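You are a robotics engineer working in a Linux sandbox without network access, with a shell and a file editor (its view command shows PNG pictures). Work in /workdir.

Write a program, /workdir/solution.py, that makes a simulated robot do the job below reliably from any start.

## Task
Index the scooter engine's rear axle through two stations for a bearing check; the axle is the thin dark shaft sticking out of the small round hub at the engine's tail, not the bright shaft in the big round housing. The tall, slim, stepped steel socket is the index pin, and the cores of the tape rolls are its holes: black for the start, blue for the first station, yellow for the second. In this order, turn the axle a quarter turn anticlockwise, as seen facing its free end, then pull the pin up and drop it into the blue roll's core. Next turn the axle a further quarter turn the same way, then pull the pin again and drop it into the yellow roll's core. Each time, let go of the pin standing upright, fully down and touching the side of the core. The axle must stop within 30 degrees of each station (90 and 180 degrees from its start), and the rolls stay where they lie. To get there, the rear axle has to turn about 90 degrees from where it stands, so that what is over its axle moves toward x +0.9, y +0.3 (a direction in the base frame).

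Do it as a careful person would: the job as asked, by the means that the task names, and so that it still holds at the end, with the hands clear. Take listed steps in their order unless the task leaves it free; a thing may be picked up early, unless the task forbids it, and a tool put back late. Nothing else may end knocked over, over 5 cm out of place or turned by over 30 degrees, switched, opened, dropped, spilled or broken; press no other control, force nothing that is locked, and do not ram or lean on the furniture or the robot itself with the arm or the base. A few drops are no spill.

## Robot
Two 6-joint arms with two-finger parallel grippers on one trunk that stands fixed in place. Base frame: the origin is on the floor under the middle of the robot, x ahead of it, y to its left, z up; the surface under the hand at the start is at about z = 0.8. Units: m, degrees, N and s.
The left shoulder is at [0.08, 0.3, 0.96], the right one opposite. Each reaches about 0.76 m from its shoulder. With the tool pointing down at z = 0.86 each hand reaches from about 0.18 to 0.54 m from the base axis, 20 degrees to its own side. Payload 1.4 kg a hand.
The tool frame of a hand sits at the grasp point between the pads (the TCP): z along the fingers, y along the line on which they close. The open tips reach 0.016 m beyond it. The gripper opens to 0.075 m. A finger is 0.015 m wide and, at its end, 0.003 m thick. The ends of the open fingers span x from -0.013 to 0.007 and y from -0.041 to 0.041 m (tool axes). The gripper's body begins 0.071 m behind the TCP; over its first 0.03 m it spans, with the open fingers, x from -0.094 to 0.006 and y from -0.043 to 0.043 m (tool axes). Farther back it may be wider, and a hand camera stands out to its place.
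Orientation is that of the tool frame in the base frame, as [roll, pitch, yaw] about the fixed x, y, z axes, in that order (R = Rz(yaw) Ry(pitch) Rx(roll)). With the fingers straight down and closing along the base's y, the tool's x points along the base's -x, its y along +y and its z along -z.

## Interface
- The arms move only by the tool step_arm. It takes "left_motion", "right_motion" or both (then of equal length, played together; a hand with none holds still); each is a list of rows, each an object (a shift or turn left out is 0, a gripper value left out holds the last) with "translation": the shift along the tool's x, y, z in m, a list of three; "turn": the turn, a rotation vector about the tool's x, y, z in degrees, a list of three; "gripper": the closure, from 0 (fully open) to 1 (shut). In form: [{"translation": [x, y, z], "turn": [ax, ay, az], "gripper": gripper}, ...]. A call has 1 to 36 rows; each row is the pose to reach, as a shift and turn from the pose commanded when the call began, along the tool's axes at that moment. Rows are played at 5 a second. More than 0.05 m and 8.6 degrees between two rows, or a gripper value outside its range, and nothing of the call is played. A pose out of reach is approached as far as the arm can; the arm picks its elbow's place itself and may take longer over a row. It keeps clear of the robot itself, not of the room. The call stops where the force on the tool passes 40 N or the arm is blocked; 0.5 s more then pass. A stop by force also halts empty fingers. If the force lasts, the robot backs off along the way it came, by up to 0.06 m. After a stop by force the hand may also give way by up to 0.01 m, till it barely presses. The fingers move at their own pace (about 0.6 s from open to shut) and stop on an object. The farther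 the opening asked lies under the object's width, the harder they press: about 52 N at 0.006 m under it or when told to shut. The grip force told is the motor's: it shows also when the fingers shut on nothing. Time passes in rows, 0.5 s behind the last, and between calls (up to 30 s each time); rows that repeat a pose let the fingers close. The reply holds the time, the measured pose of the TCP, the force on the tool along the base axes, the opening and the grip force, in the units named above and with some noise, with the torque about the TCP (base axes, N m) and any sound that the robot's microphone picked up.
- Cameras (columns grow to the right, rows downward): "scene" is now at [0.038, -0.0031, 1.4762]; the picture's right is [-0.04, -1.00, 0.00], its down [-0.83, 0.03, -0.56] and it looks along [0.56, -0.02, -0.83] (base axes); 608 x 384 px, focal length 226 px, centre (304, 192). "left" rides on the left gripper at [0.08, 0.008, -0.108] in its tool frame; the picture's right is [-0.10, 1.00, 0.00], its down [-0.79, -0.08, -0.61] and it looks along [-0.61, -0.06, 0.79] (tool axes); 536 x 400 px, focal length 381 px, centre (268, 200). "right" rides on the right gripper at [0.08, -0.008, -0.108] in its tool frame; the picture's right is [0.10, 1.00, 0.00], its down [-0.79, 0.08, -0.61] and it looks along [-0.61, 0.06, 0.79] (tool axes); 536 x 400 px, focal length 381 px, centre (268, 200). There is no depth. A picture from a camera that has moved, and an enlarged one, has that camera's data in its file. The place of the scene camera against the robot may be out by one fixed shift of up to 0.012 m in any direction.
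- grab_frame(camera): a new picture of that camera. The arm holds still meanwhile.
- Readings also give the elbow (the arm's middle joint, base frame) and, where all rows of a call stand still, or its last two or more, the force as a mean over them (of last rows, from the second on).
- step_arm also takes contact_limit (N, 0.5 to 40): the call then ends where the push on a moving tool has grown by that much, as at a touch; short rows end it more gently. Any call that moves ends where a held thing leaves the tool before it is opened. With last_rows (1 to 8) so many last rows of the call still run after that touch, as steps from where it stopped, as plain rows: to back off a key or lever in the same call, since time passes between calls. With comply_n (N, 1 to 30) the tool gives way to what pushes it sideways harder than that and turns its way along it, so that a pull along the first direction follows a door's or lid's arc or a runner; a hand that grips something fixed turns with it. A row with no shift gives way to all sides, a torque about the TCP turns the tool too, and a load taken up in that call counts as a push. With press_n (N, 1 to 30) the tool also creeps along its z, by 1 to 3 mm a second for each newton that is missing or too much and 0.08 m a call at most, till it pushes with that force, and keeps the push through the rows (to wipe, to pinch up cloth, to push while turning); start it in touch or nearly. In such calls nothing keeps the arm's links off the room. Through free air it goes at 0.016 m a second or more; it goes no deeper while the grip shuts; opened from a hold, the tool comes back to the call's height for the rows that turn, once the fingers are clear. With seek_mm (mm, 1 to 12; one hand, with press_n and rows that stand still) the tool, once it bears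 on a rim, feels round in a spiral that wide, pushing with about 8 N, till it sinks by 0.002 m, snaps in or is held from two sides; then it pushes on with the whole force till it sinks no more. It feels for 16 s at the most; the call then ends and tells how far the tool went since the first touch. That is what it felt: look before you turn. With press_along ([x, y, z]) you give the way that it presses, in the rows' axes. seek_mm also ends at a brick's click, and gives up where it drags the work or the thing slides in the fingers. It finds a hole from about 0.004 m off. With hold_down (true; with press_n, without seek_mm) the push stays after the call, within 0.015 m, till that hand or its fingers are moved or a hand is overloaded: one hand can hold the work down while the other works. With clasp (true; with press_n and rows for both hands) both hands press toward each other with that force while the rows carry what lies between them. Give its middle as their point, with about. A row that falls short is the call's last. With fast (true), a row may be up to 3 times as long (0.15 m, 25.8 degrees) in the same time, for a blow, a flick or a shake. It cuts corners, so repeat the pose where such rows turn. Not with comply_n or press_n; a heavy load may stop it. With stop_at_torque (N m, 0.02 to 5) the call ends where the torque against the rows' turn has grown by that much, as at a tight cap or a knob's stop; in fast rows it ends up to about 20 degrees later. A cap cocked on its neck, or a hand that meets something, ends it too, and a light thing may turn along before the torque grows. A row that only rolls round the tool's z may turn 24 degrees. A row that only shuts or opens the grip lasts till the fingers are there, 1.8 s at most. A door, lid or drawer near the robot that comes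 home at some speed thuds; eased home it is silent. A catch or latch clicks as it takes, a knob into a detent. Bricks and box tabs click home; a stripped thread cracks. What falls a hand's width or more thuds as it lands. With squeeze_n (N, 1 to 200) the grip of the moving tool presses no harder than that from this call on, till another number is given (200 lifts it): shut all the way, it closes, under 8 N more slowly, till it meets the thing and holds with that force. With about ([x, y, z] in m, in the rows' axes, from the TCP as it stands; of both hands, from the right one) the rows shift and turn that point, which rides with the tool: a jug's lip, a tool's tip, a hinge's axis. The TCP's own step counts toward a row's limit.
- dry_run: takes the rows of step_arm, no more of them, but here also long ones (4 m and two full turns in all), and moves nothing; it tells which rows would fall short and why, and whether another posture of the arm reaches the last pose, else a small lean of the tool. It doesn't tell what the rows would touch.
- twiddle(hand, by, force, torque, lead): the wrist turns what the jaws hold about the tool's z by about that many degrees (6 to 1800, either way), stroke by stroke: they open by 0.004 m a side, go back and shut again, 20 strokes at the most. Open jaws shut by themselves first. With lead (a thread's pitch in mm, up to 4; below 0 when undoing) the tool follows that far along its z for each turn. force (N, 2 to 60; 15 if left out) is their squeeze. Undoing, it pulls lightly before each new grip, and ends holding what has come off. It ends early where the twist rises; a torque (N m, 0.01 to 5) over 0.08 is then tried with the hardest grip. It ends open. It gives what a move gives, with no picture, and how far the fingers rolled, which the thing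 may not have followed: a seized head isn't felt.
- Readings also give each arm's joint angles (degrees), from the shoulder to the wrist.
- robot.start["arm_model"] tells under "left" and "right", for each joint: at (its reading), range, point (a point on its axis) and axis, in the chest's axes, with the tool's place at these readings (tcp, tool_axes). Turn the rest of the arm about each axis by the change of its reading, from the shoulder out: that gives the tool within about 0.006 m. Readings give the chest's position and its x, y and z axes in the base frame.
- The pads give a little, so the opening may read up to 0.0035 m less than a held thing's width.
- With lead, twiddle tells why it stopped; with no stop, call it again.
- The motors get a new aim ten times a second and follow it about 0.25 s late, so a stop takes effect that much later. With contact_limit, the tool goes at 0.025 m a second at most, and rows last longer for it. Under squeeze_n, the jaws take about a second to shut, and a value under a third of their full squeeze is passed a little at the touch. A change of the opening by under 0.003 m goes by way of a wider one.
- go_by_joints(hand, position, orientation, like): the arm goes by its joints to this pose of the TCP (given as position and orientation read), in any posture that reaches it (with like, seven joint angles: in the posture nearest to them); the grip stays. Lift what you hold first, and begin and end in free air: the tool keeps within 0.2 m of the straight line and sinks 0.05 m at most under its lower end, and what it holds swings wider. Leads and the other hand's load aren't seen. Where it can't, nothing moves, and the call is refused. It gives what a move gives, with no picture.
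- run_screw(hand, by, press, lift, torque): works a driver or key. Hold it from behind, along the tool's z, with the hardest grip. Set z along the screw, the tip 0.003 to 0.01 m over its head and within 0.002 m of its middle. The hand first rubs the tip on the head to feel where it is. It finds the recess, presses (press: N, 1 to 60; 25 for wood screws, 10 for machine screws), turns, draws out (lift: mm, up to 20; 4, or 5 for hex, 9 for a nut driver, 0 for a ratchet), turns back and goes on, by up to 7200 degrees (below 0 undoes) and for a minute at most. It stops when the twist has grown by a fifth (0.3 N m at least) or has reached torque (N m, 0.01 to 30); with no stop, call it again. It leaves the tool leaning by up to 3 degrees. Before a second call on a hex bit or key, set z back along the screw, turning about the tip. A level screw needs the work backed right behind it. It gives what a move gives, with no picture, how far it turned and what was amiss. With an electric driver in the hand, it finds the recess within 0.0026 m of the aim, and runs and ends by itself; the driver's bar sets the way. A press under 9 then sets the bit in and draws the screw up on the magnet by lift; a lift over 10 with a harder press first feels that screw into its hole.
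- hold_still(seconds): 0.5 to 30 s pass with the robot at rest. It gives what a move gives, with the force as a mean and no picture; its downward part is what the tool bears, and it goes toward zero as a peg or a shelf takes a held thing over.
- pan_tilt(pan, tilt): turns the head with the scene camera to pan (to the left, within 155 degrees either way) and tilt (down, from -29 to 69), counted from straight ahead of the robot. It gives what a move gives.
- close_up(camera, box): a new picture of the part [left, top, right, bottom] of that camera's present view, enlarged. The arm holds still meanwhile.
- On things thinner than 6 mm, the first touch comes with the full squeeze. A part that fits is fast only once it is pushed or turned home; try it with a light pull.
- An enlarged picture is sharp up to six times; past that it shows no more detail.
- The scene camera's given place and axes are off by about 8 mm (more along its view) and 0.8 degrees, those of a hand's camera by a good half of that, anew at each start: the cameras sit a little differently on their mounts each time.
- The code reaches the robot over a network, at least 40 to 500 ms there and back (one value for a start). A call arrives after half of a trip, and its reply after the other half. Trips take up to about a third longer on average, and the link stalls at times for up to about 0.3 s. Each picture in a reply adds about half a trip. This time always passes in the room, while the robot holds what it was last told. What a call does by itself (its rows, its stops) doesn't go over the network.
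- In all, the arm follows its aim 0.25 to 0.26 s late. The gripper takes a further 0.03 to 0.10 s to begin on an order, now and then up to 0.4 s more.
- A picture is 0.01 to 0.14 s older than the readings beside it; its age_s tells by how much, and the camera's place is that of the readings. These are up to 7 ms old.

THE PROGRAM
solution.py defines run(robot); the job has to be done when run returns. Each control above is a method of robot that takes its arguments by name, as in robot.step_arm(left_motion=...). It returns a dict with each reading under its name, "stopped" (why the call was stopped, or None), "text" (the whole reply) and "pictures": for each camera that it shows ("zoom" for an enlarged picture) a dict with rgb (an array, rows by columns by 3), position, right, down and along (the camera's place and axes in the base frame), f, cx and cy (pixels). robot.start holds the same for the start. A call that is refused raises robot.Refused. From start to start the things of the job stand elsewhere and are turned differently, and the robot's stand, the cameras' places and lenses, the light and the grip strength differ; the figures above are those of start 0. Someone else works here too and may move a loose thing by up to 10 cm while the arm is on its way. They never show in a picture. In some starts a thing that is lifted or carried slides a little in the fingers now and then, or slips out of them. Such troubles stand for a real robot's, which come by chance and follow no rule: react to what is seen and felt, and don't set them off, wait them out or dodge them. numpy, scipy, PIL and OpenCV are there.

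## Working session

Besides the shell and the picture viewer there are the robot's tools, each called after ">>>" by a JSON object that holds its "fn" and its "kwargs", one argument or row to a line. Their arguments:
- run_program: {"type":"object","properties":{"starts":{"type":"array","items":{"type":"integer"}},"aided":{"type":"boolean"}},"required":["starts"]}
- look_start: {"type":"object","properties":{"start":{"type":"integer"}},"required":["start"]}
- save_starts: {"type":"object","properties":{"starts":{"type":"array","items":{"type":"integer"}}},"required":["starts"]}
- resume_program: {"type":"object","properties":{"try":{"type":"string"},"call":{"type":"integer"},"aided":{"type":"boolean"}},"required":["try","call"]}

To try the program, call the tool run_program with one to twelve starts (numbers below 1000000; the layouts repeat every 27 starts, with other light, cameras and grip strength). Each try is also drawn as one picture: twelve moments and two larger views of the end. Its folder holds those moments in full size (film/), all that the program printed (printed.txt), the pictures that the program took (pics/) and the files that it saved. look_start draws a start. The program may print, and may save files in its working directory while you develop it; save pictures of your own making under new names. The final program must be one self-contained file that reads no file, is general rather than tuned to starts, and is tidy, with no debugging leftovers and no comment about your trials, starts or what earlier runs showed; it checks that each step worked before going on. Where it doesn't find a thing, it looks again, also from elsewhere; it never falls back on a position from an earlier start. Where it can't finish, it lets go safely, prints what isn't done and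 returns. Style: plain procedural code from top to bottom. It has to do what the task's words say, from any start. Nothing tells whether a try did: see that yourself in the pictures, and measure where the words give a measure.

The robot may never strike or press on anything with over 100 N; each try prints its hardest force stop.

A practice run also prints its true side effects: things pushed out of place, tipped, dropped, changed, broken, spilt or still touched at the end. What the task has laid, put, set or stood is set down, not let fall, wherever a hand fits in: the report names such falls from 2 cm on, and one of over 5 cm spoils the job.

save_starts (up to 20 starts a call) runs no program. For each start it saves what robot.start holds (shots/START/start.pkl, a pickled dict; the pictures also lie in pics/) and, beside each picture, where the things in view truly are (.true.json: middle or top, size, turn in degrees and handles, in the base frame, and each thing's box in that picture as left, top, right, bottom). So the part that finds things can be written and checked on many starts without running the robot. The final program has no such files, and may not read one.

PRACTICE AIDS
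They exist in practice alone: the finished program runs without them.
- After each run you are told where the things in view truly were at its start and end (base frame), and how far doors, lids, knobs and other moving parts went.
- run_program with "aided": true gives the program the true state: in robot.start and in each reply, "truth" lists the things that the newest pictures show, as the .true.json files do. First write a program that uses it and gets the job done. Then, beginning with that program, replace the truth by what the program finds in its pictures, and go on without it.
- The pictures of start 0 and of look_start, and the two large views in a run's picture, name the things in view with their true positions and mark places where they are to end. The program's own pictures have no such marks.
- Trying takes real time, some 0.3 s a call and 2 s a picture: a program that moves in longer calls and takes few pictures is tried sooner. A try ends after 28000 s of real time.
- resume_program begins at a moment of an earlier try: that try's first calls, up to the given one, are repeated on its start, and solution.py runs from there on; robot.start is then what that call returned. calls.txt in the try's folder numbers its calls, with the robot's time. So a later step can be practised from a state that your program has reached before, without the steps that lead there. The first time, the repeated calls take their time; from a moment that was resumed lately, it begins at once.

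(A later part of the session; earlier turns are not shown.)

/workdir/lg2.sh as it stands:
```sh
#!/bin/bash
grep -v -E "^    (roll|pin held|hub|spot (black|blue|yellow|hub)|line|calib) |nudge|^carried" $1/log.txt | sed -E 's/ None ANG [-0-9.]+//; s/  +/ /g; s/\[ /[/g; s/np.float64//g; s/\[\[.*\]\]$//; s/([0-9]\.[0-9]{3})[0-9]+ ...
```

>>> {"fn": "run_program", "kwargs": {
  "starts": [4,7,10,2,5,8,11,14],
  "aided": true
}}

```text
start 4: the program ran to its end; ended at 410 s after 291 calls; force stops 0; side effects: none; picture: runs/037_start4/film.png
truly, at the start (base frame, m): rear axle middle [0.758, -0.387, 0.909], turned to 0.0 degrees (shut 0.0, open 360.0); deep socket middle [0.45, -0.05, 0.84], turned -90.0 degrees; insulating tape middle [0.353, -0.15, 0.809], turned 175.0 degrees; insulating tape middle [0.376, -0.257, 0.809], turned -133.0 degrees; grey hose middle [0.584, -0.308, 0.844]; battery pack latch middle [0.595, 0.35, 0.831], turned to -0.0 degrees (shut 0.0, open 14.0); gearbox cover middle [0.597, 0.239, 0.807], turned -86.0 degrees; centre stand middle [0.412, -0.556, 0.905], turned to -0.0 degrees (shut 85.0, open 0.0); battery pack middle [0.65, 0.35, 0.822], turned -90.0 degrees; insulating tape middle [0.45, -0.05, 0.809], turned -90.0 degrees; crankshaft middle [0.514, -0.478, 1.063], turned to 0.0 degrees (shut 0.0, open 360.0); blue rag middle [0.616, 0.458, 0.803], its own corners [[0.544, 0.514, 0.803], [0.564, 0.386, 0.803], [0.69, 0.402, 0.805], [0.671, 0.53, 0.804]], 100% lying open; long string of old sealant middle [0.504, -0.553, 0.802]; water pump pliers middle [0.631, -0.534, 0.809], turned -90.0 degrees; pliers handle middle [0.628, -0.518, 0.81], turned to -0.0 degrees (shut -3.0, open 28.0); new spark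 plug middle [0.59, 0.547, 0.81], turned -82.0 degrees
truly, at the end (base frame, m): rear axle middle [0.758, -0.387, 0.909], turned to 0.0 degrees (shut 0.0, open 360.0); deep socket middle [0.379, -0.252, 0.84], turned -89.0 degrees; insulating tape middle [0.352, -0.148, 0.809], turned 176.0 degrees; insulating tape middle [0.378, -0.257, 0.809], turned -130.0 degrees; centre stand middle [0.412, -0.556, 0.905], turned to -0.0 degrees (shut 85.0, open 0.0); crankcase bolt middle [0.456, -0.533, 1.082], turned -161.0 degrees; crankshaft middle [0.514, -0.478, 1.063], turned to 0.0 degrees (shut 0.0, open 360.0); crankcase bolt middle [0.502, -0.507, 1.145], turned -161.0 degrees; crankcase bolt middle [0.555, -0.491, 1.102], turned -161.0 degrees; crankcase bolt middle [0.539, -0.496, 1.154], turned -161.0 degrees; lighter flint wheel middle [0.326, -0.737, 0.865], turned to -0.0 degrees (shut 0.0, open 360.0); crankcase bolt middle [0.535, -0.532, 1.182], turned -161.0 degrees; long string of old sealant middle [0.504, -0.553, 0.802]; short string of old sealant middle [0.511, -0.548, 0.802]; lighter middle [0.329, -0.737, 0.834], turned -165.0 degrees; grey hose middle [0.584, -0.308, 0.844]
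truly, parts that move: rear axle turns from 0 (shut) to 360 (open) degrees: 0 at the start, 0 to 0 on the way, 0 at the end; battery pack latch turns from 0 (shut) to 14 (open) degrees: -0 at the start, -0 to -0 on the way, -0 at the end; centre stand turns from 85 (shut) to 0 (open) degrees: -0 at the start, -0 to -0 on the way, -0 at the end; crankshaft turns from 0 (shut) to 360 (open) degrees: 0 at the start, 0 to 0 on the way, 0 at the end; pliers handle turns from -3 (shut) to 28 (open) degrees: -0 at the start, -0 to -0 on the way, -0 at the end; ultrasonic cleaner start button slides from 0 (shut) to 3 (open) mm: -0 at the start, -0 to -0 on the way, -0 at the end; lighter flint wheel turns from 0 (shut) to 360 (open) degrees: -0 at the start, -0 to -0 on the way, -0 at the end
Trouble: the pin has slid too far in the fingers
Trouble: the pin has slipped out of the fingers
Done.

start 7: the program ran to its end; ended at 420 s after 318 calls; force stops 0; side effects: none; picture: runs/037_start7/film.png
truly, at the start (base frame, m): rear axle middle [0.708, -0.137, 0.909], turned to 0.0 degrees (shut 0.0, open 360.0); deep socket middle [0.4, 0.2, 0.84], turned -90.0 degrees; insulating tape middle [0.362, 0.073, 0.809], turned 34.0 degrees; insulating tape middle [0.304, -0.049, 0.809], turned -174.0 degrees; lighter flint wheel middle [0.276, -0.487, 0.865], turned to -0.0 degrees (shut 0.0, open 360.0); lighter gas key middle [0.271, -0.489, 0.859], slid to -0.0 (shut 0.0, open 0.003); lighter middle [0.279, -0.487, 0.834], turned -165.0 degrees; engine spark plug middle [0.354, -0.346, 1.173], turned to 0.0 degrees (shut 0.0, open 360.0); centre stand middle [0.362, -0.306, 0.905], turned to -0.0 degrees (shut 85.0, open 0.0); insulating tape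 middle [0.4, 0.2, 0.809], turned -90.0 degrees; clear box lid middle [0.331, -0.653, 0.854], turned to 69.0 degrees (shut 0.0, open 170.0); ratchet middle [0.388, -0.572, 0.811], turned 129.0 degrees; clear plastic box middle [0.313, -0.67, 0.811], turned 132.0 degrees; crankshaft middle [0.464, -0.228, 1.063], turned to 0.0 degrees (shut 0.0, open 360.0); ratchet reversing lever middle [0.424, -0.63, 0.81], turned to 25.0 degrees (shut -25.0, open 25.0); grease brush middle [0.58, 0.29, 0.808], turned 2.0 degrees
truly, at the end (base frame, m): rear axle middle [0.708, -0.137, 0.909], turned to 0.0 degrees (shut 0.0, open 360.0); deep socket middle [0.308, -0.049, 0.84], turned -92.0 degrees; insulating tape middle [0.36, 0.076, 0.809], turned 34.0 degrees; insulating tape middle [0.303, -0.051, 0.809], turned -173.0 degrees; lighter flint wheel middle [0.276, -0.487, 0.865], turned to -0.0 degrees (shut 0.0, open 360.0); lighter gas key middle [0.271, -0.489, 0.859], slid to -0.0 (shut 0.0, open 0.003); centre stand middle [0.362, -0.306, 0.905], turned to -0.0 degrees (shut 85.0, open 0.0); engine spark plug middle [0.354, -0.346, 1.173], turned to 0.0 degrees (shut 0.0, open 360.0); lighter middle [0.279, -0.487, 0.834], turned -165.0 degrees; insulating tape middle [0.36, 0.201, 0.809], turned -92.0 degrees; crankshaft middle [0.464, -0.228, 1.063], turned to 0.0 degrees (shut 0.0, open 360.0); long string of old sealant middle [0.454, -0.303, 0.802]; ratchet middle [0.388, -0.572, 0.811], turned 129.0 degrees; short string of old sealant middle [0.461, -0.298, 0.802]; clear box lid middle [0.331, -0.653, 0.854], turned to 69.0 degrees (shut 0.0, open 170.0); clear plastic box middle [0.313, -0.67, 0.811], turned 132.0 degrees
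truly, parts that move: rear axle turns from 0 (shut) to 360 (open) degrees: 0 at the start, 0 to 0 on the way, 0 at the end; lighter flint wheel turns from 0 (shut) to 360 (open) degrees: -0 at the start, -0 to -0 on the way, -0 at the end; lighter gas key slides from 0 (shut) to 3 (open) mm: -0 at the start, -0 to -0 on the way, -0 at the end; engine spark plug turns from 0 (shut) to 360 (open) degrees: 0 at the start, 0 to 0 on the way, 0 at the end; centre stand turns from 85 (shut) to 0 (open) degrees: -0 at the start, -0 to -0 on the way, -0 at the end; clear box lid turns from 0 (shut) to 170 (open) degrees: 69 at the start, 69 to 69 on the way, 69 at the end; crankshaft turns from 0 (shut) to 360 (open) degrees: 0 at the start, 0 to 0 on the way, 0 at the end; ratchet reversing lever turns from -25 (shut) to 25 (open) degrees: 25 at the start, 25 to 25 on the way, 25 at the end
Trouble: the pin has slipped out of the fingers
Trouble: the hand did not find the blue roll
Trouble: the hand met something at the fallen pin
Done.

start 10: the program ran to its end; ended at 334 s after 218 calls; force stops 0; side effects: none; picture: runs/037_start10/film.png
truly, at the start (base frame, m): rear axle middle [0.708, -0.187, 0.909], turned to 0.0 degrees (shut 0.0, open 360.0); deep socket middle [0.4, 0.15, 0.84], turned -90.0 degrees; insulating tape middle [0.377, 0.056, 0.809], turned 38.0 degrees; insulating tape middle [0.299, -0.11, 0.809], turned -173.0 degrees; centre stand middle [0.362, -0.356, 0.905], turned to -0.0 degrees (shut 85.0, open 0.0); short string of old sealant middle [0.461, -0.348, 0.802]; insulating tape middle [0.4, 0.15, 0.809], turned -90.0 degrees; long string of old sealant middle [0.454, -0.353, 0.802]; grey hose middle [0.534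, -0.108, 0.844]; grease brush middle [0.58, 0.24, 0.808], turned 2.0 degrees; water pump pliers middle [0.581, -0.334, 0.809], turned -90.0 degrees; gearbox cover middle [0.547, 0.439, 0.807], turned -86.0 degrees; pliers handle middle [0.578, -0.318, 0.81], turned to -0.0 degrees (shut -3.0, open 28.0); piston middle [0.62, 0.29, 0.823], turned -70.0 degrees; scooter engine middle [0.581, -0.376, 1.034], turned -161.0 degrees; carburettor float bowl middle [0.65, 0.37, 0.813], turned -78.0 degrees
truly, at the end (base frame, m): rear axle middle [0.708, -0.187, 0.909], turned to 0.0 degrees (shut 0.0, open 360.0); deep socket middle [0.422, 0.817, 0.812], turned -99.0 degrees; insulating tape middle [0.377, 0.056, 0.809], turned 38.0 degrees; insulating tape middle [0.299, -0.11, 0.809], turned -173.0 degrees; centre stand middle [0.362, -0.356, 0.905], turned to -0.0 degrees (shut 85.0, open 0.0); engine spark plug middle [0.354, -0.396, 1.173], turned to 0.0 degrees (shut 0.0, open 360.0); lighter flint wheel middle [0.276, -0.537, 0.865], turned to -0.0 degrees (shut 0.0, open 360.0); lighter gas key middle [0.271, -0.539, 0.859], slid to -0.0 (shut 0.0, open 0.003); lighter middle [0.279, -0.537, 0.834], turned -165.0 degrees; crankshaft middle [0.464, -0.278, 1.063], turned to 0.0 degrees (shut 0.0, open 360.0); long string of old sealant middle [0.454, -0.353, 0.802]; short string of old sealant middle [0.461, -0.348, 0.802]; insulating tape middle [0.398, 0.151, 0.809], turned -90.0 degrees; ratchet middle [0.388, -0.622, 0.811], turned 129.0 degrees; scooter engine middle [0.581, -0.376, 1.034], turned -161.0 degrees; clear box lid middle [0.331, -0.703, 0.854], turned to 69.0 degrees (shut 0.0, open 170.0)
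truly, parts that move: rear axle turns from 0 (shut) to 360 (open) degrees: 0 at the start, 0 to 0 on the way, 0 at the end; centre stand turns from 85 (shut) to 0 (open) degrees: -0 at the start, -0 to -0 on the way, -0 at the end; pliers handle turns from -3 (shut) to 28 (open) degrees: -0 at the start, -0 to -0 on the way, -0 at the end; battery pack latch turns from 0 (shut) to 14 (open) degrees: -0 at the start, -0 to -0 on the way, -0 at the end; clear box lid turns from 0 (shut) to 170 (open) degrees: 69 at the start, 69 to 69 on the way, 69 at the end; engine spark plug turns from 0 (shut) to 360 (open) degrees: 0 at the start, 0 to 0 on the way, 0 at the end; crankshaft turns from 0 (shut) to 360 (open) degrees: 0 at the start, 0 to 0 on the way, 0 at the end; lighter flint wheel turns from 0 (shut) to 360 (open) degrees: -0 at the start, -0 to -0 on the way, -0 at the end
Trouble: the pin has slipped out of the fingers
Trouble: the pin was not found
Trouble: the pin was not found
Trouble: the pin was not found
Trouble: the pin was not found
Not done: moving the pin to the blue roll, turning the axle to the second station, moving the pin to the yellow roll

start 2: the program ran to its end; ended at 433 s after 299 calls; force stops 0; side effects: none; picture: runs/037_start2/film.png
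truly, at the start (base frame, m): rear axle middle [0.758, -0.187, 0.909], turned to 0.0 degrees (shut 0.0, open 360.0); deep socket middle [0.45, 0.15, 0.84], turned -90.0 degrees; insulating tape middle [0.378, 0.02, 0.809], turned -2.0 degrees; insulating tape middle [0.361, -0.092, 0.809], turned 110.0 degrees; centre stand middle [0.412, -0.356, 0.905], turned to -0.0 degrees (shut 85.0, open 0.0); insulating tape middle [0.45, 0.15, 0.809], turned -90.0 degrees; long string of old sealant middle [0.504, -0.353, 0.802]; short string of old sealant middle [0.511, -0.348, 0.802]; grey hose middle [0.584, -0.108, 0.844]; water pump pliers middle [0.631, -0.334, 0.809], turned -90.0 degrees; grease brush middle [0.63, 0.24, 0.808], turned 2.0 degrees; gearbox cover middle [0.597, 0.439, 0.807], turned -86.0 degrees; pliers handle middle [0.628, -0.318, 0.81], turned to -0.0 degrees (shut -3.0, open 28.0); piston middle [0.67, 0.29, 0.823], turned -70.0 degrees; crankcase bolt middle [0.502, -0.307, 1.145], turned -161.0 degrees; scooter engine middle [0.631, -0.376, 1.034], turned -161.0 degrees
truly, at the end (base frame, m): rear axle middle [0.759, -0.187, 0.909], turned to 0.0 degrees (shut 0.0, open 360.0); deep socket middle [0.399, -0.166, 0.812], turned 19.0 degrees; insulating tape middle [0.378, 0.022, 0.809], turned -1.0 degrees; insulating tape middle [0.368, -0.096, 0.809], turned 112.0 degrees; centre stand middle [0.413, -0.356, 0.905], turned to -0.0 degrees (shut 85.0, open 0.0); lighter flint wheel middle [0.326, -0.537, 0.865], turned to -0.0 degrees (shut 0.0, open 360.0); lighter gas key middle [0.321, -0.539, 0.859], slid to -0.0 (shut 0.0, open 0.003); engine spark plug middle [0.405, -0.396, 1.173], turned to 0.0 degrees (shut 0.0, open 360.0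); crankcase bolt middle [0.457, -0.333, 1.082], turned -161.0 degrees; lighter middle [0.329, -0.537, 0.834], turned -165.0 degrees; crankshaft middle [0.514, -0.278, 1.063], turned to 0.0 degrees (shut 0.0, open 360.0); crankcase bolt middle [0.503, -0.307, 1.145], turned -161.0 degrees; long string of old sealant middle [0.504, -0.353, 0.802]; short string of old sealant middle [0.511, -0.348, 0.802]; crankcase bolt middle [0.54, -0.296, 1.154], turned -161.0 degrees; crankcase bolt middle [0.556, -0.291, 1.102], turned -161.0 degrees
truly, parts that move: rear axle turns from 0 (shut) to 360 (open) degrees: 0 at the start, 0 to 0 on the way, 0 at the end; centre stand turns from 85 (shut) to 0 (open) degrees: -0 at the start, -0 to -0 on the way, -0 at the end; pliers handle turns from -3 (shut) to 28 (open) degrees: -0 at the start, -0 to -0 on the way, -0 at the end; engine spark plug turns from 0 (shut) to 360 (open) degrees: 0 at the start, 0 to 0 on the way, 0 at the end; crankshaft turns from 0 (shut) to 360 (open) degrees: 0 at the start, 0 to 0 on the way, 0 at the end; lighter flint wheel turns from 0 (shut) to 360 (open) degrees: -0 at the start, -0 to -0 on the way, -0 at the end; lighter gas key slides from 0 (shut) to 3 (open) mm: -0 at the start, -0 to -0 on the way, -0 at the end
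Trouble: the pin has slipped out of the fingers
Trouble: the pin has slipped out of the fingers
Trouble: the right arm was stopped on its way
Trouble: the right arm was stopped on its way
Trouble: the right arm was stopped on its way
Trouble: the right arm was stopped on its way
Not done: moving the pin to the yellow roll

start 5: the program ran to its end; ended at 458 s after 281 calls; force stops 0; side effects: none; picture: runs/037_start5/film.png
truly, at the start (base frame, m): rear axle middle [0.708, -0.237, 0.909], turned to 0.0 degrees (shut 0.0, open 360.0); deep socket middle [0.4, 0.1, 0.84], turned -90.0 degrees; insulating tape middle [0.356, -0.01, 0.809], turned -53.0 degrees; insulating tape middle [0.291, -0.122, 0.809], turned 176.0 degrees; grey hose middle [0.534, -0.158, 0.844]; centre stand middle [0.362, -0.406, 0.905], turned to -0.0 degrees (shut 85.0, open 0.0); gearbox cover middle [0.547, 0.389, 0.807], turned -86.0 degrees; long string of old sealant middle [0.454, -0.403, 0.802]; insulating tape middle [0.4, 0.1, 0.809], turned -90.0 degrees; grease brush middle [0.58, 0.19, 0.808], turned 2.0 degrees; water pump pliers middle [0.581, -0.384, 0.809], turned -90.0 degrees; piston middle [0.62, 0.24, 0.823], turned -70.0 degrees; pliers handle middle [0.578, -0.368, 0.81], turned to -0.0 degrees (shut -3.0, open 28.0); battery pack latch middle [0.545, 0.5, 0.831], turned to -0.0 degrees (shut 0.0, open 14.0); carburettor float bowl middle [0.65, 0.32, 0.813], turned -78.0 degrees; crankcase bolt middle [0.505, -0.341, 1.102], turned -161.0 degrees
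truly, at the end (base frame, m): rear axle middle [0.708, -0.237, 0.909], turned to 0.0 degrees (shut 0.0, open 360.0); deep socket middle [0.294, -0.122, 0.84], turned 90.0 degrees; insulating tape middle [0.353, -0.008, 0.809], turned -57.0 degrees; insulating tape middle [0.289, -0.124, 0.809], turned 178.0 degrees; centre stand middle [0.362, -0.406, 0.905], turned to -0.0 degrees (shut 85.0, open 0.0); crankcase bolt middle [0.406, -0.383, 1.082], turned -161.0 degrees; engine spark plug middle [0.354, -0.446, 1.173], turned to 0.0 degrees (shut 0.0, open 360.0); lighter flint wheel middle [0.276, -0.587, 0.865], turned to -0.0 degrees (shut 0.0, open 360.0); lighter gas key middle [0.271, -0.589, 0.859], slid to -0.0 (shut 0.0, open 0.003); crankshaft middle [0.464, -0.328, 1.063], turned to 0.0 degrees (shut 0.0, open 360.0); lighter middle [0.279, -0.587, 0.834], turned -165.0 degrees; crankcase bolt middle [0.452, -0.357, 1.145], turned -161.0 degrees; crankcase bolt middle [0.505, -0.341, 1.102], turned -161.0 degrees; crankcase bolt middle [0.489, -0.346, 1.154], turned -161.0 degrees; long string of old sealant middle [0.454, -0.403, 0.802]; crankcase bolt middle [0.485, -0.382, 1.182], turned -161.0 degrees
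truly, parts that move: rear axle turns from 0 (shut) to 360 (open) degrees: 0 at the start, 0 to 0 on the way, 0 at the end; centre stand turns from 85 (shut) to 0 (open) degrees: -0 at the start, -0 to -0 on the way, -0 at the end; pliers handle turns from -3 (shut) to 28 (open) degrees: -0 at the start, -0 to -0 on the way, -0 at the end; battery pack latch turns from 0 (shut) to 14 (open) degrees: -0 at the start, -0 to -0 on the way, -0 at the end; engine spark plug turns from 0 (shut) to 360 (open) degrees: 0 at the start, 0 to 0 on the way, 0 at the end; clear box lid turns from 0 (shut) to 170 (open) degrees: 69 at the start, 69 to 69 on the way, 69 at the end; crankshaft turns from 0 (shut) to 360 (open) degrees: 0 at the start, 0 to 0 on the way, 0 at the end; lighter flint wheel turns from 0 (shut) to 360 (open) degrees: -0 at the start, -0 to -0 on the way, -0 at the end
Trouble: the pin has slipped out of the fingers
Trouble: the pin has slipped out of the fingers
Done.

start 8: the program ran to its end; ended at 497 s after 356 calls; force stops 0; side effects: none; picture: runs/037_start8/film.png
truly, at the start (base frame, m): rear axle middle [0.708, -0.237, 0.909], turned to 0.0 degrees (shut 0.0, open 360.0); deep socket middle [0.4, 0.1, 0.84], turned -90.0 degrees; insulating tape middle [0.435, -0.093, 0.809], turned -5.0 degrees; insulating tape middle [0.28, -0.102, 0.809], turned -128.0 degrees; grey hose middle [0.534, -0.158, 0.844]; centre stand middle [0.362, -0.406, 0.905], turned to -0.0 degrees (shut 85.0, open 0.0); gearbox cover middle [0.547, 0.389, 0.807], turned -86.0 degrees; insulating tape middle [0.4, 0.1, 0.809], turned -90.0 degrees; grease brush middle [0.58, 0.19, 0.808], turned 2.0 degrees; water pump pliers middle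 [0.581, -0.384, 0.809], turned -90.0 degrees; piston middle [0.62, 0.24, 0.823], turned -70.0 degrees; pliers handle middle [0.578, -0.368, 0.81], turned to -0.0 degrees (shut -3.0, open 28.0); battery pack latch middle [0.545, 0.5, 0.831], turned to -0.0 degrees (shut 0.0, open 14.0); carburettor float bowl middle [0.65, 0.32, 0.813], turned -78.0 degrees; scooter engine middle [0.581, -0.426, 1.034], turned -161.0 degrees; battery pack middle [0.6, 0.5, 0.822], turned -90.0 degrees
truly, at the end (base frame, m): rear axle middle [0.708, -0.237, 0.909], turned to 0.0 degrees (shut 0.0, open 360.0); deep socket middle [0.287, -0.097, 0.84], turned -174.0 degrees; insulating tape middle [0.426, -0.091, 0.809], turned -7.0 degrees; insulating tape middle [0.283, -0.101, 0.809], turned -131.0 degrees; centre stand middle [0.362, -0.406, 0.905], turned to -0.0 degrees (shut 85.0, open 0.0); crankcase bolt middle [0.406, -0.383, 1.082], turned -161.0 degrees; engine spark plug middle [0.354, -0.446, 1.173], turned to 0.0 degrees (shut 0.0, open 360.0); lighter flint wheel middle [0.276, -0.587, 0.865], turned to -0.0 degrees (shut 0.0, open 360.0); crankshaft middle [0.464, -0.328, 1.063], turned to 0.0 degrees (shut 0.0, open 360.0); lighter gas key middle [0.271, -0.589, 0.859], slid to -0.0 (shut 0.0, open 0.003); crankcase bolt middle [0.452, -0.357, 1.145], turned -161.0 degrees; lighter middle [0.279, -0.587, 0.834], turned -165.0 degrees; long string of old sealant middle [0.454, -0.403, 0.802]; crankcase bolt middle [0.485, -0.382, 1.182], turned -161.0 degrees; short string of old sealant middle [0.461, -0.398, 0.802]; insulating tape middle [0.399, 0.099, 0.809], turned -90.0 degrees
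truly, parts that move: rear axle turns from 0 (shut) to 360 (open) degrees: 0 at the start, 0 to 0 on the way, 0 at the end; centre stand turns from 85 (shut) to 0 (open) degrees: -0 at the start, -0 to -0 on the way, -0 at the end; pliers handle turns from -3 (shut) to 28 (open) degrees: -0 at the start, -0 to -0 on the way, -0 at the end; battery pack latch turns from 0 (shut) to 14 (open) degrees: -0 at the start, -0 to -0 on the way, -0 at the end; engine spark plug turns from 0 (shut) to 360 (open) degrees: 0 at the start, 0 to 0 on the way, 0 at the end; crankshaft turns from 0 (shut) to 360 (open) degrees: 0 at the start, 0 to 0 on the way, 0 at the end; ultrasonic cleaner start button slides from 0 (shut) to 3 (open) mm: -0 at the start, -0 to -0 on the way, -0 at the end; lighter flint wheel turns from 0 (shut) to 360 (open) degrees: -0 at the start, -0 to -0 on the way, -0 at the end
Trouble: the pin has slipped out of the fingers
Trouble: the hand met something at the fallen pin
Trouble: the pin has slipped out of the fingers
Done.

start 11: the program ran to its end; ended at 164 s after 153 calls; force stops 0; side effects: none; picture: runs/037_start11/film.png
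truly, at the start (base frame, m): rear axle middle [0.708, -0.087, 0.909], turned to 0.0 degrees (shut 0.0, open 360.0); deep socket middle [0.4, 0.25, 0.84], turned -90.0 degrees; insulating tape middle [0.362, 0.097, 0.809], turned 116.0 degrees; insulating tape middle [0.36, -0.008, 0.809], turned -27.0 degrees; lighter flint wheel middle [0.276, -0.437, 0.865], turned to -0.0 degrees (shut 0.0, open 360.0); lighter gas key middle [0.271, -0.439, 0.859], slid to -0.0 (shut 0.0, open 0.003); lighter middle [0.279, -0.437, 0.834], turned -165.0 degrees; engine spark plug middle [0.354, -0.296, 1.173], turned to 0.0 degrees (shut 0.0, open 360.0); insulating tape middle [0.4, 0.25, 0.809], turned -90.0 degrees; clear box lid middle [0.331, -0.603, 0.854], turned to 69.0 degrees (shut 0.0, open 170.0); centre stand middle [0.362, -0.256, 0.905], turned to -0.0 degrees (shut 85.0, open 0.0); ratchet middle [0.388, -0.522, 0.811], turned 129.0 degrees; clear plastic box middle [0.313, -0.62, 0.811], turned 132.0 degrees; ratchet socket middle [0.447, -0.565, 0.811], turned to 0.0 degrees (shut 0.0, open 360.0); impact driver middle [0.391, -0.75, 0.928], turned 103.0 degrees; grease brush middle [0.58, 0.34, 0.808], turned 2.0 degrees
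truly, at the end (base frame, m): rear axle middle [0.708, -0.087, 0.909], turned to 0.0 degrees (shut 0.0, open 360.0); deep socket middle [0.359, -0.008, 0.84], turned -125.0 degrees; insulating tape middle [0.36, 0.099, 0.809], turned 116.0 degrees; insulating tape middle [0.354, -0.011, 0.809], turned -32.0 degrees; lighter flint wheel middle [0.276, -0.437, 0.865], turned to -0.0 degrees (shut 0.0, open 360.0); lighter gas key middle [0.271, -0.439, 0.859], slid to -0.0 (shut 0.0, open 0.003); lighter middle [0.279, -0.437, 0.834], turned -165.0 degrees; centre stand middle [0.362, -0.256, 0.905], turned to -0.0 degrees (shut 85.0, open 0.0); engine spark plug middle [0.354, -0.296, 1.173], turned to 0.0 degrees (shut 0.0, open 360.0); insulating tape middle [0.399, 0.251, 0.809], turned -90.0 degrees; clear box lid middle [0.331, -0.603, 0.854], turned to 69.0 degrees (shut 0.0, open 170.0); ratchet middle [0.388, -0.522, 0.811], turned 129.0 degrees; crankshaft middle [0.464, -0.178, 1.063], turned to 0.0 degrees (shut 0.0, open 360.0); clear plastic box middle [0.313, -0.62, 0.811], turned 132.0 degrees; long string of old sealant middle [0.454, -0.253, 0.802]; short string of old sealant middle [0.461, -0.248, 0.802]
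truly, parts that move: rear axle turns from 0 (shut) to 360 (open) degrees: 0 at the start, 0 to 0 on the way, 0 at the end; lighter flint wheel turns from 0 (shut) to 360 (open) degrees: -0 at the start, -0 to -0 on the way, -0 at the end; lighter gas key slides from 0 (shut) to 3 (open) mm: -0 at the start, -0 to -0 on the way, -0 at the end; engine spark plug turns from 0 (shut) to 360 (open) degrees: 0 at the start, 0 to 0 on the way, 0 at the end; clear box lid turns from 0 (shut) to 170 (open) degrees: 69 at the start, 69 to 69 on the way, 69 at the end; centre stand turns from 85 (shut) to 0 (open) degrees: -0 at the start, -0 to -0 on the way, -0 at the end; ratchet socket turns from 0 (shut) to 360 (open) degrees: 0 at the start, 0 to 0 on the way, 0 at the end; crankshaft turns from 0 (shut) to 360 (open) degrees: 0 at the start, 0 to 0 on the way, 0 at the end
Trouble: the pin has slid too far in the fingers
Done.

start 14: the program ran to its end; ended at 237 s after 163 calls; force stops 0; side effects: none; picture: runs/037_start14/film.png
truly, at the start (base frame, m): rear axle middle [0.708, -0.137, 0.909], turned to 0.0 degrees (shut 0.0, open 360.0); deep socket middle [0.4, 0.2, 0.84], turned -90.0 degrees; insulating tape middle [0.343, 0.106, 0.809], turned -162.0 degrees; insulating tape middle [0.39, -0.057, 0.809], turned -94.0 degrees; lighter flint wheel middle [0.276, -0.487, 0.865], turned to -0.0 degrees (shut 0.0, open 360.0); lighter gas key middle [0.271, -0.489, 0.859], slid to -0.0 (shut 0.0, open 0.003); lighter middle [0.279, -0.487, 0.834], turned -165.0 degrees; engine spark plug middle [0.354, -0.346, 1.173], turned to 0.0 degrees (shut 0.0, open 360.0); centre stand middle [0.362, -0.306, 0.905], turned to -0.0 degrees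 (shut 85.0, open 0.0); crankcase bolt middle [0.406, -0.283, 1.082], turned -161.0 degrees; insulating tape middle [0.4, 0.2, 0.809], turned -90.0 degrees; clear box lid middle [0.331, -0.653, 0.854], turned to 69.0 degrees (shut 0.0, open 170.0); ratchet middle [0.388, -0.572, 0.811], turned 129.0 degrees; crankcase bolt middle [0.452, -0.257, 1.145], turned -161.0 degrees; clear plastic box middle [0.313, -0.67, 0.811], turned 132.0 degrees; crankshaft middle [0.464, -0.228, 1.063], turned to 0.0 degrees (shut 0.0, open 360.0)
truly, at the end (base frame, m): rear axle middle [0.708, -0.137, 0.909], turned to 0.0 degrees (shut 0.0, open 360.0); deep socket middle [0.382, -0.02, 0.812], turned 95.0 degrees; insulating tape middle [0.351, 0.114, 0.809], turned -160.0 degrees; insulating tape middle [0.391, -0.071, 0.809], turned -100.0 degrees; lighter flint wheel middle [0.276, -0.487, 0.865], turned to -0.0 degrees (shut 0.0, open 360.0); lighter gas key middle [0.271, -0.489, 0.859], slid to -0.0 (shut 0.0, open 0.003); centre stand middle [0.362, -0.306, 0.905], turned to -0.0 degrees (shut 85.0, open 0.0); lighter middle [0.279, -0.487, 0.834], turned -165.0 degrees; engine spark plug middle [0.354, -0.346, 1.173], turned to 0.0 degrees (shut 0.0, open 360.0); crankshaft middle [0.464, -0.228, 1.063], turned to 0.0 degrees (shut 0.0, open 360.0); crankcase bolt middle [0.452, -0.257, 1.145], turned -161.0 degrees; insulating tape middle [0.399, 0.2, 0.809], turned -90.0 degrees; long string of old sealant middle [0.454, -0.303, 0.802]; ratchet middle [0.388, -0.572, 0.811], turned 129.0 degrees; clear box lid middle [0.331, -0.653, 0.854], turned to 69.0 degrees (shut 0.0, open 170.0); short string of old sealant middle [0.461, -0.298, 0.802]
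truly, parts that move: rear axle turns from 0 (shut) to 360 (open) degrees: 0 at the start, 0 to 0 on the way, 0 at the end; lighter flint wheel turns from 0 (shut) to 360 (open) degrees: -0 at the start, -0 to -0 on the way, -0 at the end; lighter gas key slides from 0 (shut) to 3 (open) mm: -0 at the start, -0 to -0 on the way, -0 at the end; engine spark plug turns from 0 (shut) to 360 (open) degrees: 0 at the start, 0 to 0 on the way, 0 at the end; centre stand turns from 85 (shut) to 0 (open) degrees: -0 at the start, -0 to -0 on the way, -0 at the end; clear box lid turns from 0 (shut) to 170 (open) degrees: 69 at the start, 69 to 69 on the way, 69 at the end; crankshaft turns from 0 (shut) to 360 (open) degrees: 0 at the start, 0 to 0 on the way, 0 at the end; ratchet reversing lever turns from -25 (shut) to 25 (open) degrees: 25 at the start, 25 to 25 on the way, 25 at the end
Trouble: the pin has slid too far in the fingers
Trouble: the pin has slipped out of the fingers
Trouble: the hand did not find the dropped pin
Trouble: the hand met something at the fallen pin
Trouble: the hand did not find the dropped pin
Not done: moving the pin to the blue roll, turning the axle to the second station, moving the pin to the yellow roll
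```

```bash
cd /workdir && grep -E "^DROP|TROUBLE|STOP|plan namespace|    found|^found|    loose|^near|^righted" runs/037_start2/log.txt | sed 's/np.float64//g' | cut -c1-280; echo; grep -E "^DROP|TROUBLE|STOP|plan namespace|    found|^found|    loose|^near|^righted" runs/037_start14/log.txt | sed 's/np.float64//g' | cut -c1-280
```

```text
DROP 0 0.05 4 t 39.6 None ANG 0.0 off [ 0.7 -0.1  4. ] [ 0.2  0.6 -0.2] F [3.1, -2.1, -0.4] gap 0.0 41.5 [0.37, 0.126, 0.812] 90 [[0.378, 0.02], [0.361, -0.092], [0.45, 0.15]]
TROUBLE the pin has slipped out of the fingers
    found [408.1  92.2 817.1] [-0.8551  0.5184  0.    ] [[ 458.5  138.9  819. ]
found    t 46.9 None ANG 0.0 off [0.2 0.8 0.2] [-0.3  0.  -0.3] F [-0.1, -2.1, -1.3] gap 0.0747 0.1 [0.37, 0.126, 0.812] 90 [[0.378, 0.02], [0.361, -0.092], [0.45, 0.15]]
    plan namespace(hand='left', azimuth=(-31.223878797387442), tilt=32, lean=(-90.0), height=0.066, aside=array([0., 0., 0.]), end_azimuth=(89.17121664299196), end_lean=0, room=(24.09185318970173)) [395.  85. 800.]
    loose 0.231 [375.2 128.7 810.5] [-0.8838  0.4675 -0.0182] [ 1.3 15.8 -6.6]
near     t 76.7 None ANG 0.0 off [-2.5 -1.7 -1.5] [ 0.2 -0.1  0.5] F [0.1, 0.0, 1.7] gap 0.0387 0.1 [0.37, 0.126, 0.812] 90 [[0.378, 0.02], [0.361, -0.092], [0.45, 0.15]]
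    loose 0.165 [384.1 121.9 807.6] [-0.8854  0.4575 -0.0822] [ 8.9 -6.9 -2.8]
near     t 81.6 None ANG 0.0 off [ 3.8  0.9 -1. ] [-0.1  0.5  0. ] F [-1.7, 1.8, 1.2] gap 0.0387 0.0 [0.37, 0.126, 0.812] 90 [[0.378, 0.02], [0.361, -0.092], [0.45, 0.15]]
righted  t 94.3 None ANG 0.0 off [-8.7  1.   5.8] [-0.5 -1.8 -0.6] F [3.3, 0.0, -2.8] gap 0.0229 57.7 [0.397, 0.1, 0.876] 1 [[0.378, 0.02], [0.361, -0.092], [0.45, 0.15]]
    found [402.6  82.7 801. ] [0.075  0.0385 0.9964] [[ 458.5  139.4  819. ]
found    t 118.3 None ANG 0.0 off [0.4 0.4 0.9] [-0.2 -0.1 -0.1] F [1.7, -1.1, 1.1] gap 0.0748 0.1 [0.4, 0.097, 0.84] 0 [[0.378, 0.02], [0.361, -0.092], [0.45, 0.15]]
    loose 0.29 [408.4  97.6 836.5] [ 0.0126 -0.0574  0.9983] [ 2.8 13.4 -3.5]
    loose 0.283 [406.1  96.4 836.9] [ 0.0061 -0.0613  0.9981] [-2.3 -1.2  0.4]
    loose 0.289 [404.5  94.3 838.4] [ 0.0034 -0.0618  0.9981] [-2.2 -1.7  2. ]
    loose 0.295 [404.8  94.2 839.1] [ 0.0044 -0.0568  0.9984] [-0.6  0.5  1.6]
    loose 0.293 [403.7  94.7 839.4] [-0.0086 -0.0527  0.9986] [-1.9  0.9  1. ]
DROP 0 0.05 1 t 237.8 None ANG 0.0 off [-0.5 -0.5 -2.3] [ 0.1 -0.3  0.2] F [-4.3, 4.4, 0.3] gap 0.0 44.5 [0.391, -0.115, 0.831] 90 [[0.378, 0.022], [0.368, -0.096], [0.45, 0.15]]
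TROUBLE the pin has slipped out of the fingers
    found [ 361.1 -118.4  834.3] [ 0.9196 -0.3928  0.    ] [[ 458.5  138.9  819. ]
found    t 246.3 None ANG 0.0 off [ 1.7 -0.3  0.8] [-0.1  0.  -0.1] F [-0.3, -1.9, 0.0] gap 0.075 0.1 [0.391, -0.115, 0.831] 90 [[0.378, 0.022], [0.368, -0.096], [0.45, 0.15]]
    plan namespace(hand='right', azimuth=(-23.129702959679207), tilt=12, lean=(90.0), height=(0.04), aside=array([0., 0., 0.]), end_azimuth=(-73.91211084862117), end_lean=(90.0), room=(45.0)) [ 405. -190.  800.]
    loose 0.159 [ 394.9 -112.9  829.1] [ 0.8903 -0.4552  0.0099] [-3.  21.2 -5.2]
near     t 280.3 None ANG 0.0 off [ 0.2 -1.2 -1.3] [-0.1  0.2 -0.2] F [3.4, 0.9, 0.5] gap 0.039 0.1 [0.391, -0.115, 0.831] 90 [[0.378, 0.022], [0.368, -0.096], [0.45, 0.15]]
    loose 0.249 [ 392.3 -111.5  830. ] [ 0.892  -0.452   0.0042] [-2.6  1.4  0.9]
near     t 285.5 None ANG 0.0 off [-1.7  3.2 -5.1] [-0.5 -0.5  0.2] F [0.3, 0.8, 2.3] gap 0.039 0.1 [0.391, -0.115, 0.831] 90 [[0.378, 0.022], [0.368, -0.096], [0.45, 0.15]]
righted  t 297.9 None ANG 0.0 off [ 1.9 -2.5  5.4] [ 1.  -0.  -0.7] F [4.5, 2.7, -1.6] gap 0.0232 57.9 [0.395, -0.167, 0.844] 90 [[0.378, 0.022], [0.368, -0.096], [0.45, 0.15]]
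    found [ 393.5 -150.1  815.3] [ 0.3076 -0.9515  0.    ] [[ 458.5  138.9  819. ]
found    t 323.7 None ANG 0.0 off [0.9 0.2 0.7] [-0.1  0.  -0.2] F [0.1, -0.8, -0.4] gap 0.075 0.1 [0.399, -0.166, 0.812] 90 [[0.378, 0.022], [0.368, -0.096], [0.45, 0.15]]
    plan namespace(hand='right', azimuth=(-72.08256431089083), tilt=-32, lean=(90.0), height=0.066, aside=array([0., 0., 0.]), end_azimuth=(-50.79753591762805), end_lean=0, room=(26.435036767232084)) [ 405. -190.  800.]
STOP stopped in row 11 (right hand): the arm was blocked (forearm on something outside); the commanded pose is now the measured one []
TROUBLE the right arm was stopped on its way
    found [ 394.7 -149.9  815.9] [ 0.3182 -0.948   0.    ] [[ 458.5  138.9  819. ]
found    t 351.1 None ANG 0.0 off [0.8 0.2 0.6] [-0.1  0.  -0.2] F [-0.2, 0.1, 0.1] gap 0.075 0.1 [0.399, -0.166, 0.812] 90 [[0.378, 0.022], [0.368, -0.096], [0.45, 0.15]]
    plan namespace(hand='right', azimuth=(-71.44659937529991), tilt=-32, lean=(90.0), height=0.066, aside=array([0., 0., 0.]), end_azimuth=(-35.83682835448907), end_lean=0, room=(24.617202750828568)) [ 405. -190.  800.]
STOP stopped in row 11 (right hand): the arm was blocked (forearm on something outside); the commanded pose is now the measured one []
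TROUBLE the right arm was stopped on its way
    found [ 393.9 -150.   815.5] [ 0.2873 -0.9579  0.    ] [[ 458.5  138.9  819. ]
found    t 378.3 None ANG 0.0 off [0.9 0.2 0.7] [-0.1  0.  -0.2] F [1.2, 0.1, 0.4] gap 0.075 0.1 [0.399, -0.166, 0.812] 90 [[0.378, 0.022], [0.368, -0.096], [0.45, 0.15]]
    plan namespace(hand='right', azimuth=(-73.30632494921774), tilt=-32, lean=(90.0), height=0.066, aside=array([0., 0., 0.]), end_azimuth=(-50.80870107099094), end_lean=0, room=(28.712760150032608)) [ 405. -190.  800.]
STOP stopped in row 11 (right hand): the arm was blocked (forearm on something outside); the commanded pose is now the measured one []
TROUBLE the right arm was stopped on its way
    found [ 394.4 -150.   815.4] [ 0.2834 -0.959   0.    ] [[ 458.5  138.9  819. ]
found    t 405.8 None ANG 0.0 off [0.8 0.3 0.7] [-0.1  0.  -0.2] F [0.7, 0.6, 0.1] gap 0.075 0.1 [0.399, -0.166, 0.812] 90 [[0.378, 0.022], [0.368, -0.096], [0.45, 0.15]]
    plan namespace(hand='right', azimuth=(-73.53655093085023), tilt=-32, lean=(90.0), height=0.066, aside=array([0., 0., 0.]), end_azimuth=(-20.842970604651217), end_lean=0, room=(29.06234728950389)) [ 405. -190.  800.]
STOP stopped in row 11 (right hand): the arm was blocked (forearm on something outside); the commanded pose is now the measured one []
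TROUBLE the right arm was stopped on its way

DROP 0 0.05 1 t 31.2 None ANG 0.0 off [1.6 0.9 1.8] [ 0.   0.6 -0.5] F [1.4, -0.6, 0.5] gap 0.0223 50.5 [0.362, 0.164, 0.854] 3 [[0.343, 0.106], [0.39, -0.057], [0.399, 0.2]]
TROUBLE the pin has slid too far in the fingers
    found [358.9 162.9 800.1] [ 0.0014 -0.0064  1.    ] [[393.4 199.2 819. ]
found    t 46.8 None ANG 0.0 off [ 1.2 -1.4  0.4] [-0.1  0.1  0.5] F [1.9, -0.9, 1.5] gap 0.0749 0.2 [0.364, 0.164, 0.84] 0 [[0.343, 0.106], [0.39, -0.057], [0.399, 0.2]]
    loose 0.276 [368.8 156.8 840.9] [0.0117 0.0007 0.9999] [ 9.9 -5.9  0.9]
    loose 0.282 [367.5 157.2 840.5] [0.0303 0.0041 0.9995] [-1.3  0.5 -0.4]
    loose 0.312 [367.  158.9 839.8] [0.0108 0.0069 0.9999] [-1.   1.8 -0.3]
DROP 1 0.05 4 t 86.6 None ANG 0.0 off [-1.9 -1.1 -1.6] [-0.2 -0.2 -0.1] F [-2.6, 1.3, 0.0] gap 0.0 36.0 [0.382, -0.02, 0.812] 90 [[0.351, 0.114], [0.391, -0.071], [0.399, 0.2]]
TROUBLE the pin has slipped out of the fingers
    found [337.6 -22.8 813.3] [0.9933 0.1153 0.    ] [[393.4 199.2 819. ]
found    t 93.7 None ANG 0.0 off [ 0.4 -1.6 -0.8] [-0.1 -0.1  0.7] F [0.1, -0.7, 0.0] gap 0.0746 0.0 [0.382, -0.02, 0.812] 90 [[0.351, 0.114], [0.391, -0.071], [0.399, 0.2]]
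    plan namespace(hand='left', azimuth=(6.620517778908578), tilt=12, lean=(90.0), height=(0.064), aside=array([-0.0006,  0.005 ,  0.    ]), end_azimuth=(55.692839436228404), end_lean=(90.0), room=(36.91489427029282)) [375.  10. 800.]
    loose 0.095 [388.2 -27.7 809. ] [0.9899 0.1333 0.0474] [11.  -9.5 -4.3]
    loose 0.116 [421.2  18.9 846.5] [0.9481 0.2954 0.1176] [43.9 37.  33.2]
    loose 0.116 [396.9 -63.4 849.2] [ 0.9562  0.0722 -0.2837] [ 19.6 -45.2  35.9]
TROUBLE the hand did not find the dropped pin
    found [337.9 -22.8 812.9] [0.9933 0.1159 0.    ] [[393.4 199.2 819. ]
found    t 132.2 None ANG 0.0 off [-0.5 -1.1  0.6] [ 0.  -0.2  0.2] F [1.5, -2.5, 1.2] gap 0.0746 0.1 [0.382, -0.02, 0.812] 90 [[0.351, 0.114], [0.391, -0.071], [0.399, 0.2]]
    plan namespace(hand='left', azimuth=(6.6579315819587634), tilt=12, lean=(90.0), height=(0.064), aside=array([-0.0006,  0.005 ,  0.    ]), end_azimuth=(55.73372342129275), end_lean=(90.0), room=(37.960061644027206)) [375.  10. 800.]
    loose 0.097 [386.5 -27.2 810. ] [0.9959 0.0827 0.0368] [ 8.8 -9.1 -2.9]
    loose 0.115 [397.6 -62.9 846. ] [ 0.9545  0.1416 -0.2624] [ 20.  -44.7  33.1]
    loose 0.122 [398.3 -63.2 845.2] [ 0.9543  0.1462 -0.2605] [ 20.7 -45.1  32.3]
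near     t 168.1 None ANG 0.0 off [-2.5  1.7 -4.3] [ 0.3  0.  -0. ] F [-6.5, 5.7, -2.0] gap 0.0386 0.0 [0.382, -0.02, 0.812] 90 [[0.351, 0.114], [0.391, -0.071], [0.399, 0.2]]
    loose 0.122 [388.1 -73.  837.9] [ 0.6307  0.0206 -0.7758] [-10.3  -9.7  -7.3]
    loose 0.118 [382.5 -54.9 885.7] [ 0.8975  0.3149 -0.3086] [-15.9   8.4  40.5]
    loose 0.133 [413.2 -46.2 924. ] [ 0.9323  0.2312 -0.2781] [14.9 17.1 78.8]
TROUBLE the hand met something at the fallen pin
    found [337.7 -22.8 813.1] [0.9932 0.1164 0.    ] [[393.2 199.1 819. ]
found    t 186.0 None ANG 0.0 off [-0.1 -0.5 -0.9] [-0.  -0.2  0.4] F [-2.0, 0.0, -1.3] gap 0.0746 0.1 [0.382, -0.02, 0.812] 90 [[0.351, 0.114], [0.391, -0.071], [0.399, 0.2]]
    plan namespace(hand='left', azimuth=(6.683018831909536), tilt=12, lean=(90.0), height=(0.064), aside=array([-0.0006,  0.005 ,  0.    ]), end_azimuth=(55.699883367217524), end_lean=(90.0), room=(37.203287900506474)) [375.  10. 800.]
    loose 0.094 [387.8 -27.6 807.6] [0.9951 0.0786 0.0591] [10.4 -9.4 -5.5]
    loose 0.104 [419.  -71.1 820.2] [ 0.9732  0.1485 -0.1757] [ 41.6 -52.9   7.1]
    loose 0.124 [440.6  26.8 859.2] [ 0.9541  0.2967 -0.0416] [63.2 45.  46.1]
near     t 222.9 None ANG 0.0 off [ 1.5 -0.8 -1.8] [ 0.3 -0.1 -0.1] F [-6.4, 3.9, -1.4] gap 0.0386 0.2 [0.382, -0.02, 0.812] 90 [[0.351, 0.114], [0.391, -0.071], [0.399, 0.2]]
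    loose 0.06 [440.2  39.6 884.9] [ 0.8963  0.4134 -0.1604] [-0.4 12.8 25.7]
    loose 0.094 [477.5  54.2 882.2] [0.9072 0.3996 0.1317] [36.9 27.4 22.9]
    loose 0.129 [489.5  34.7 893.3] [ 0.913   0.0481 -0.4051] [48.9  8.  34.1]
TROUBLE the hand did not find the dropped pin
```

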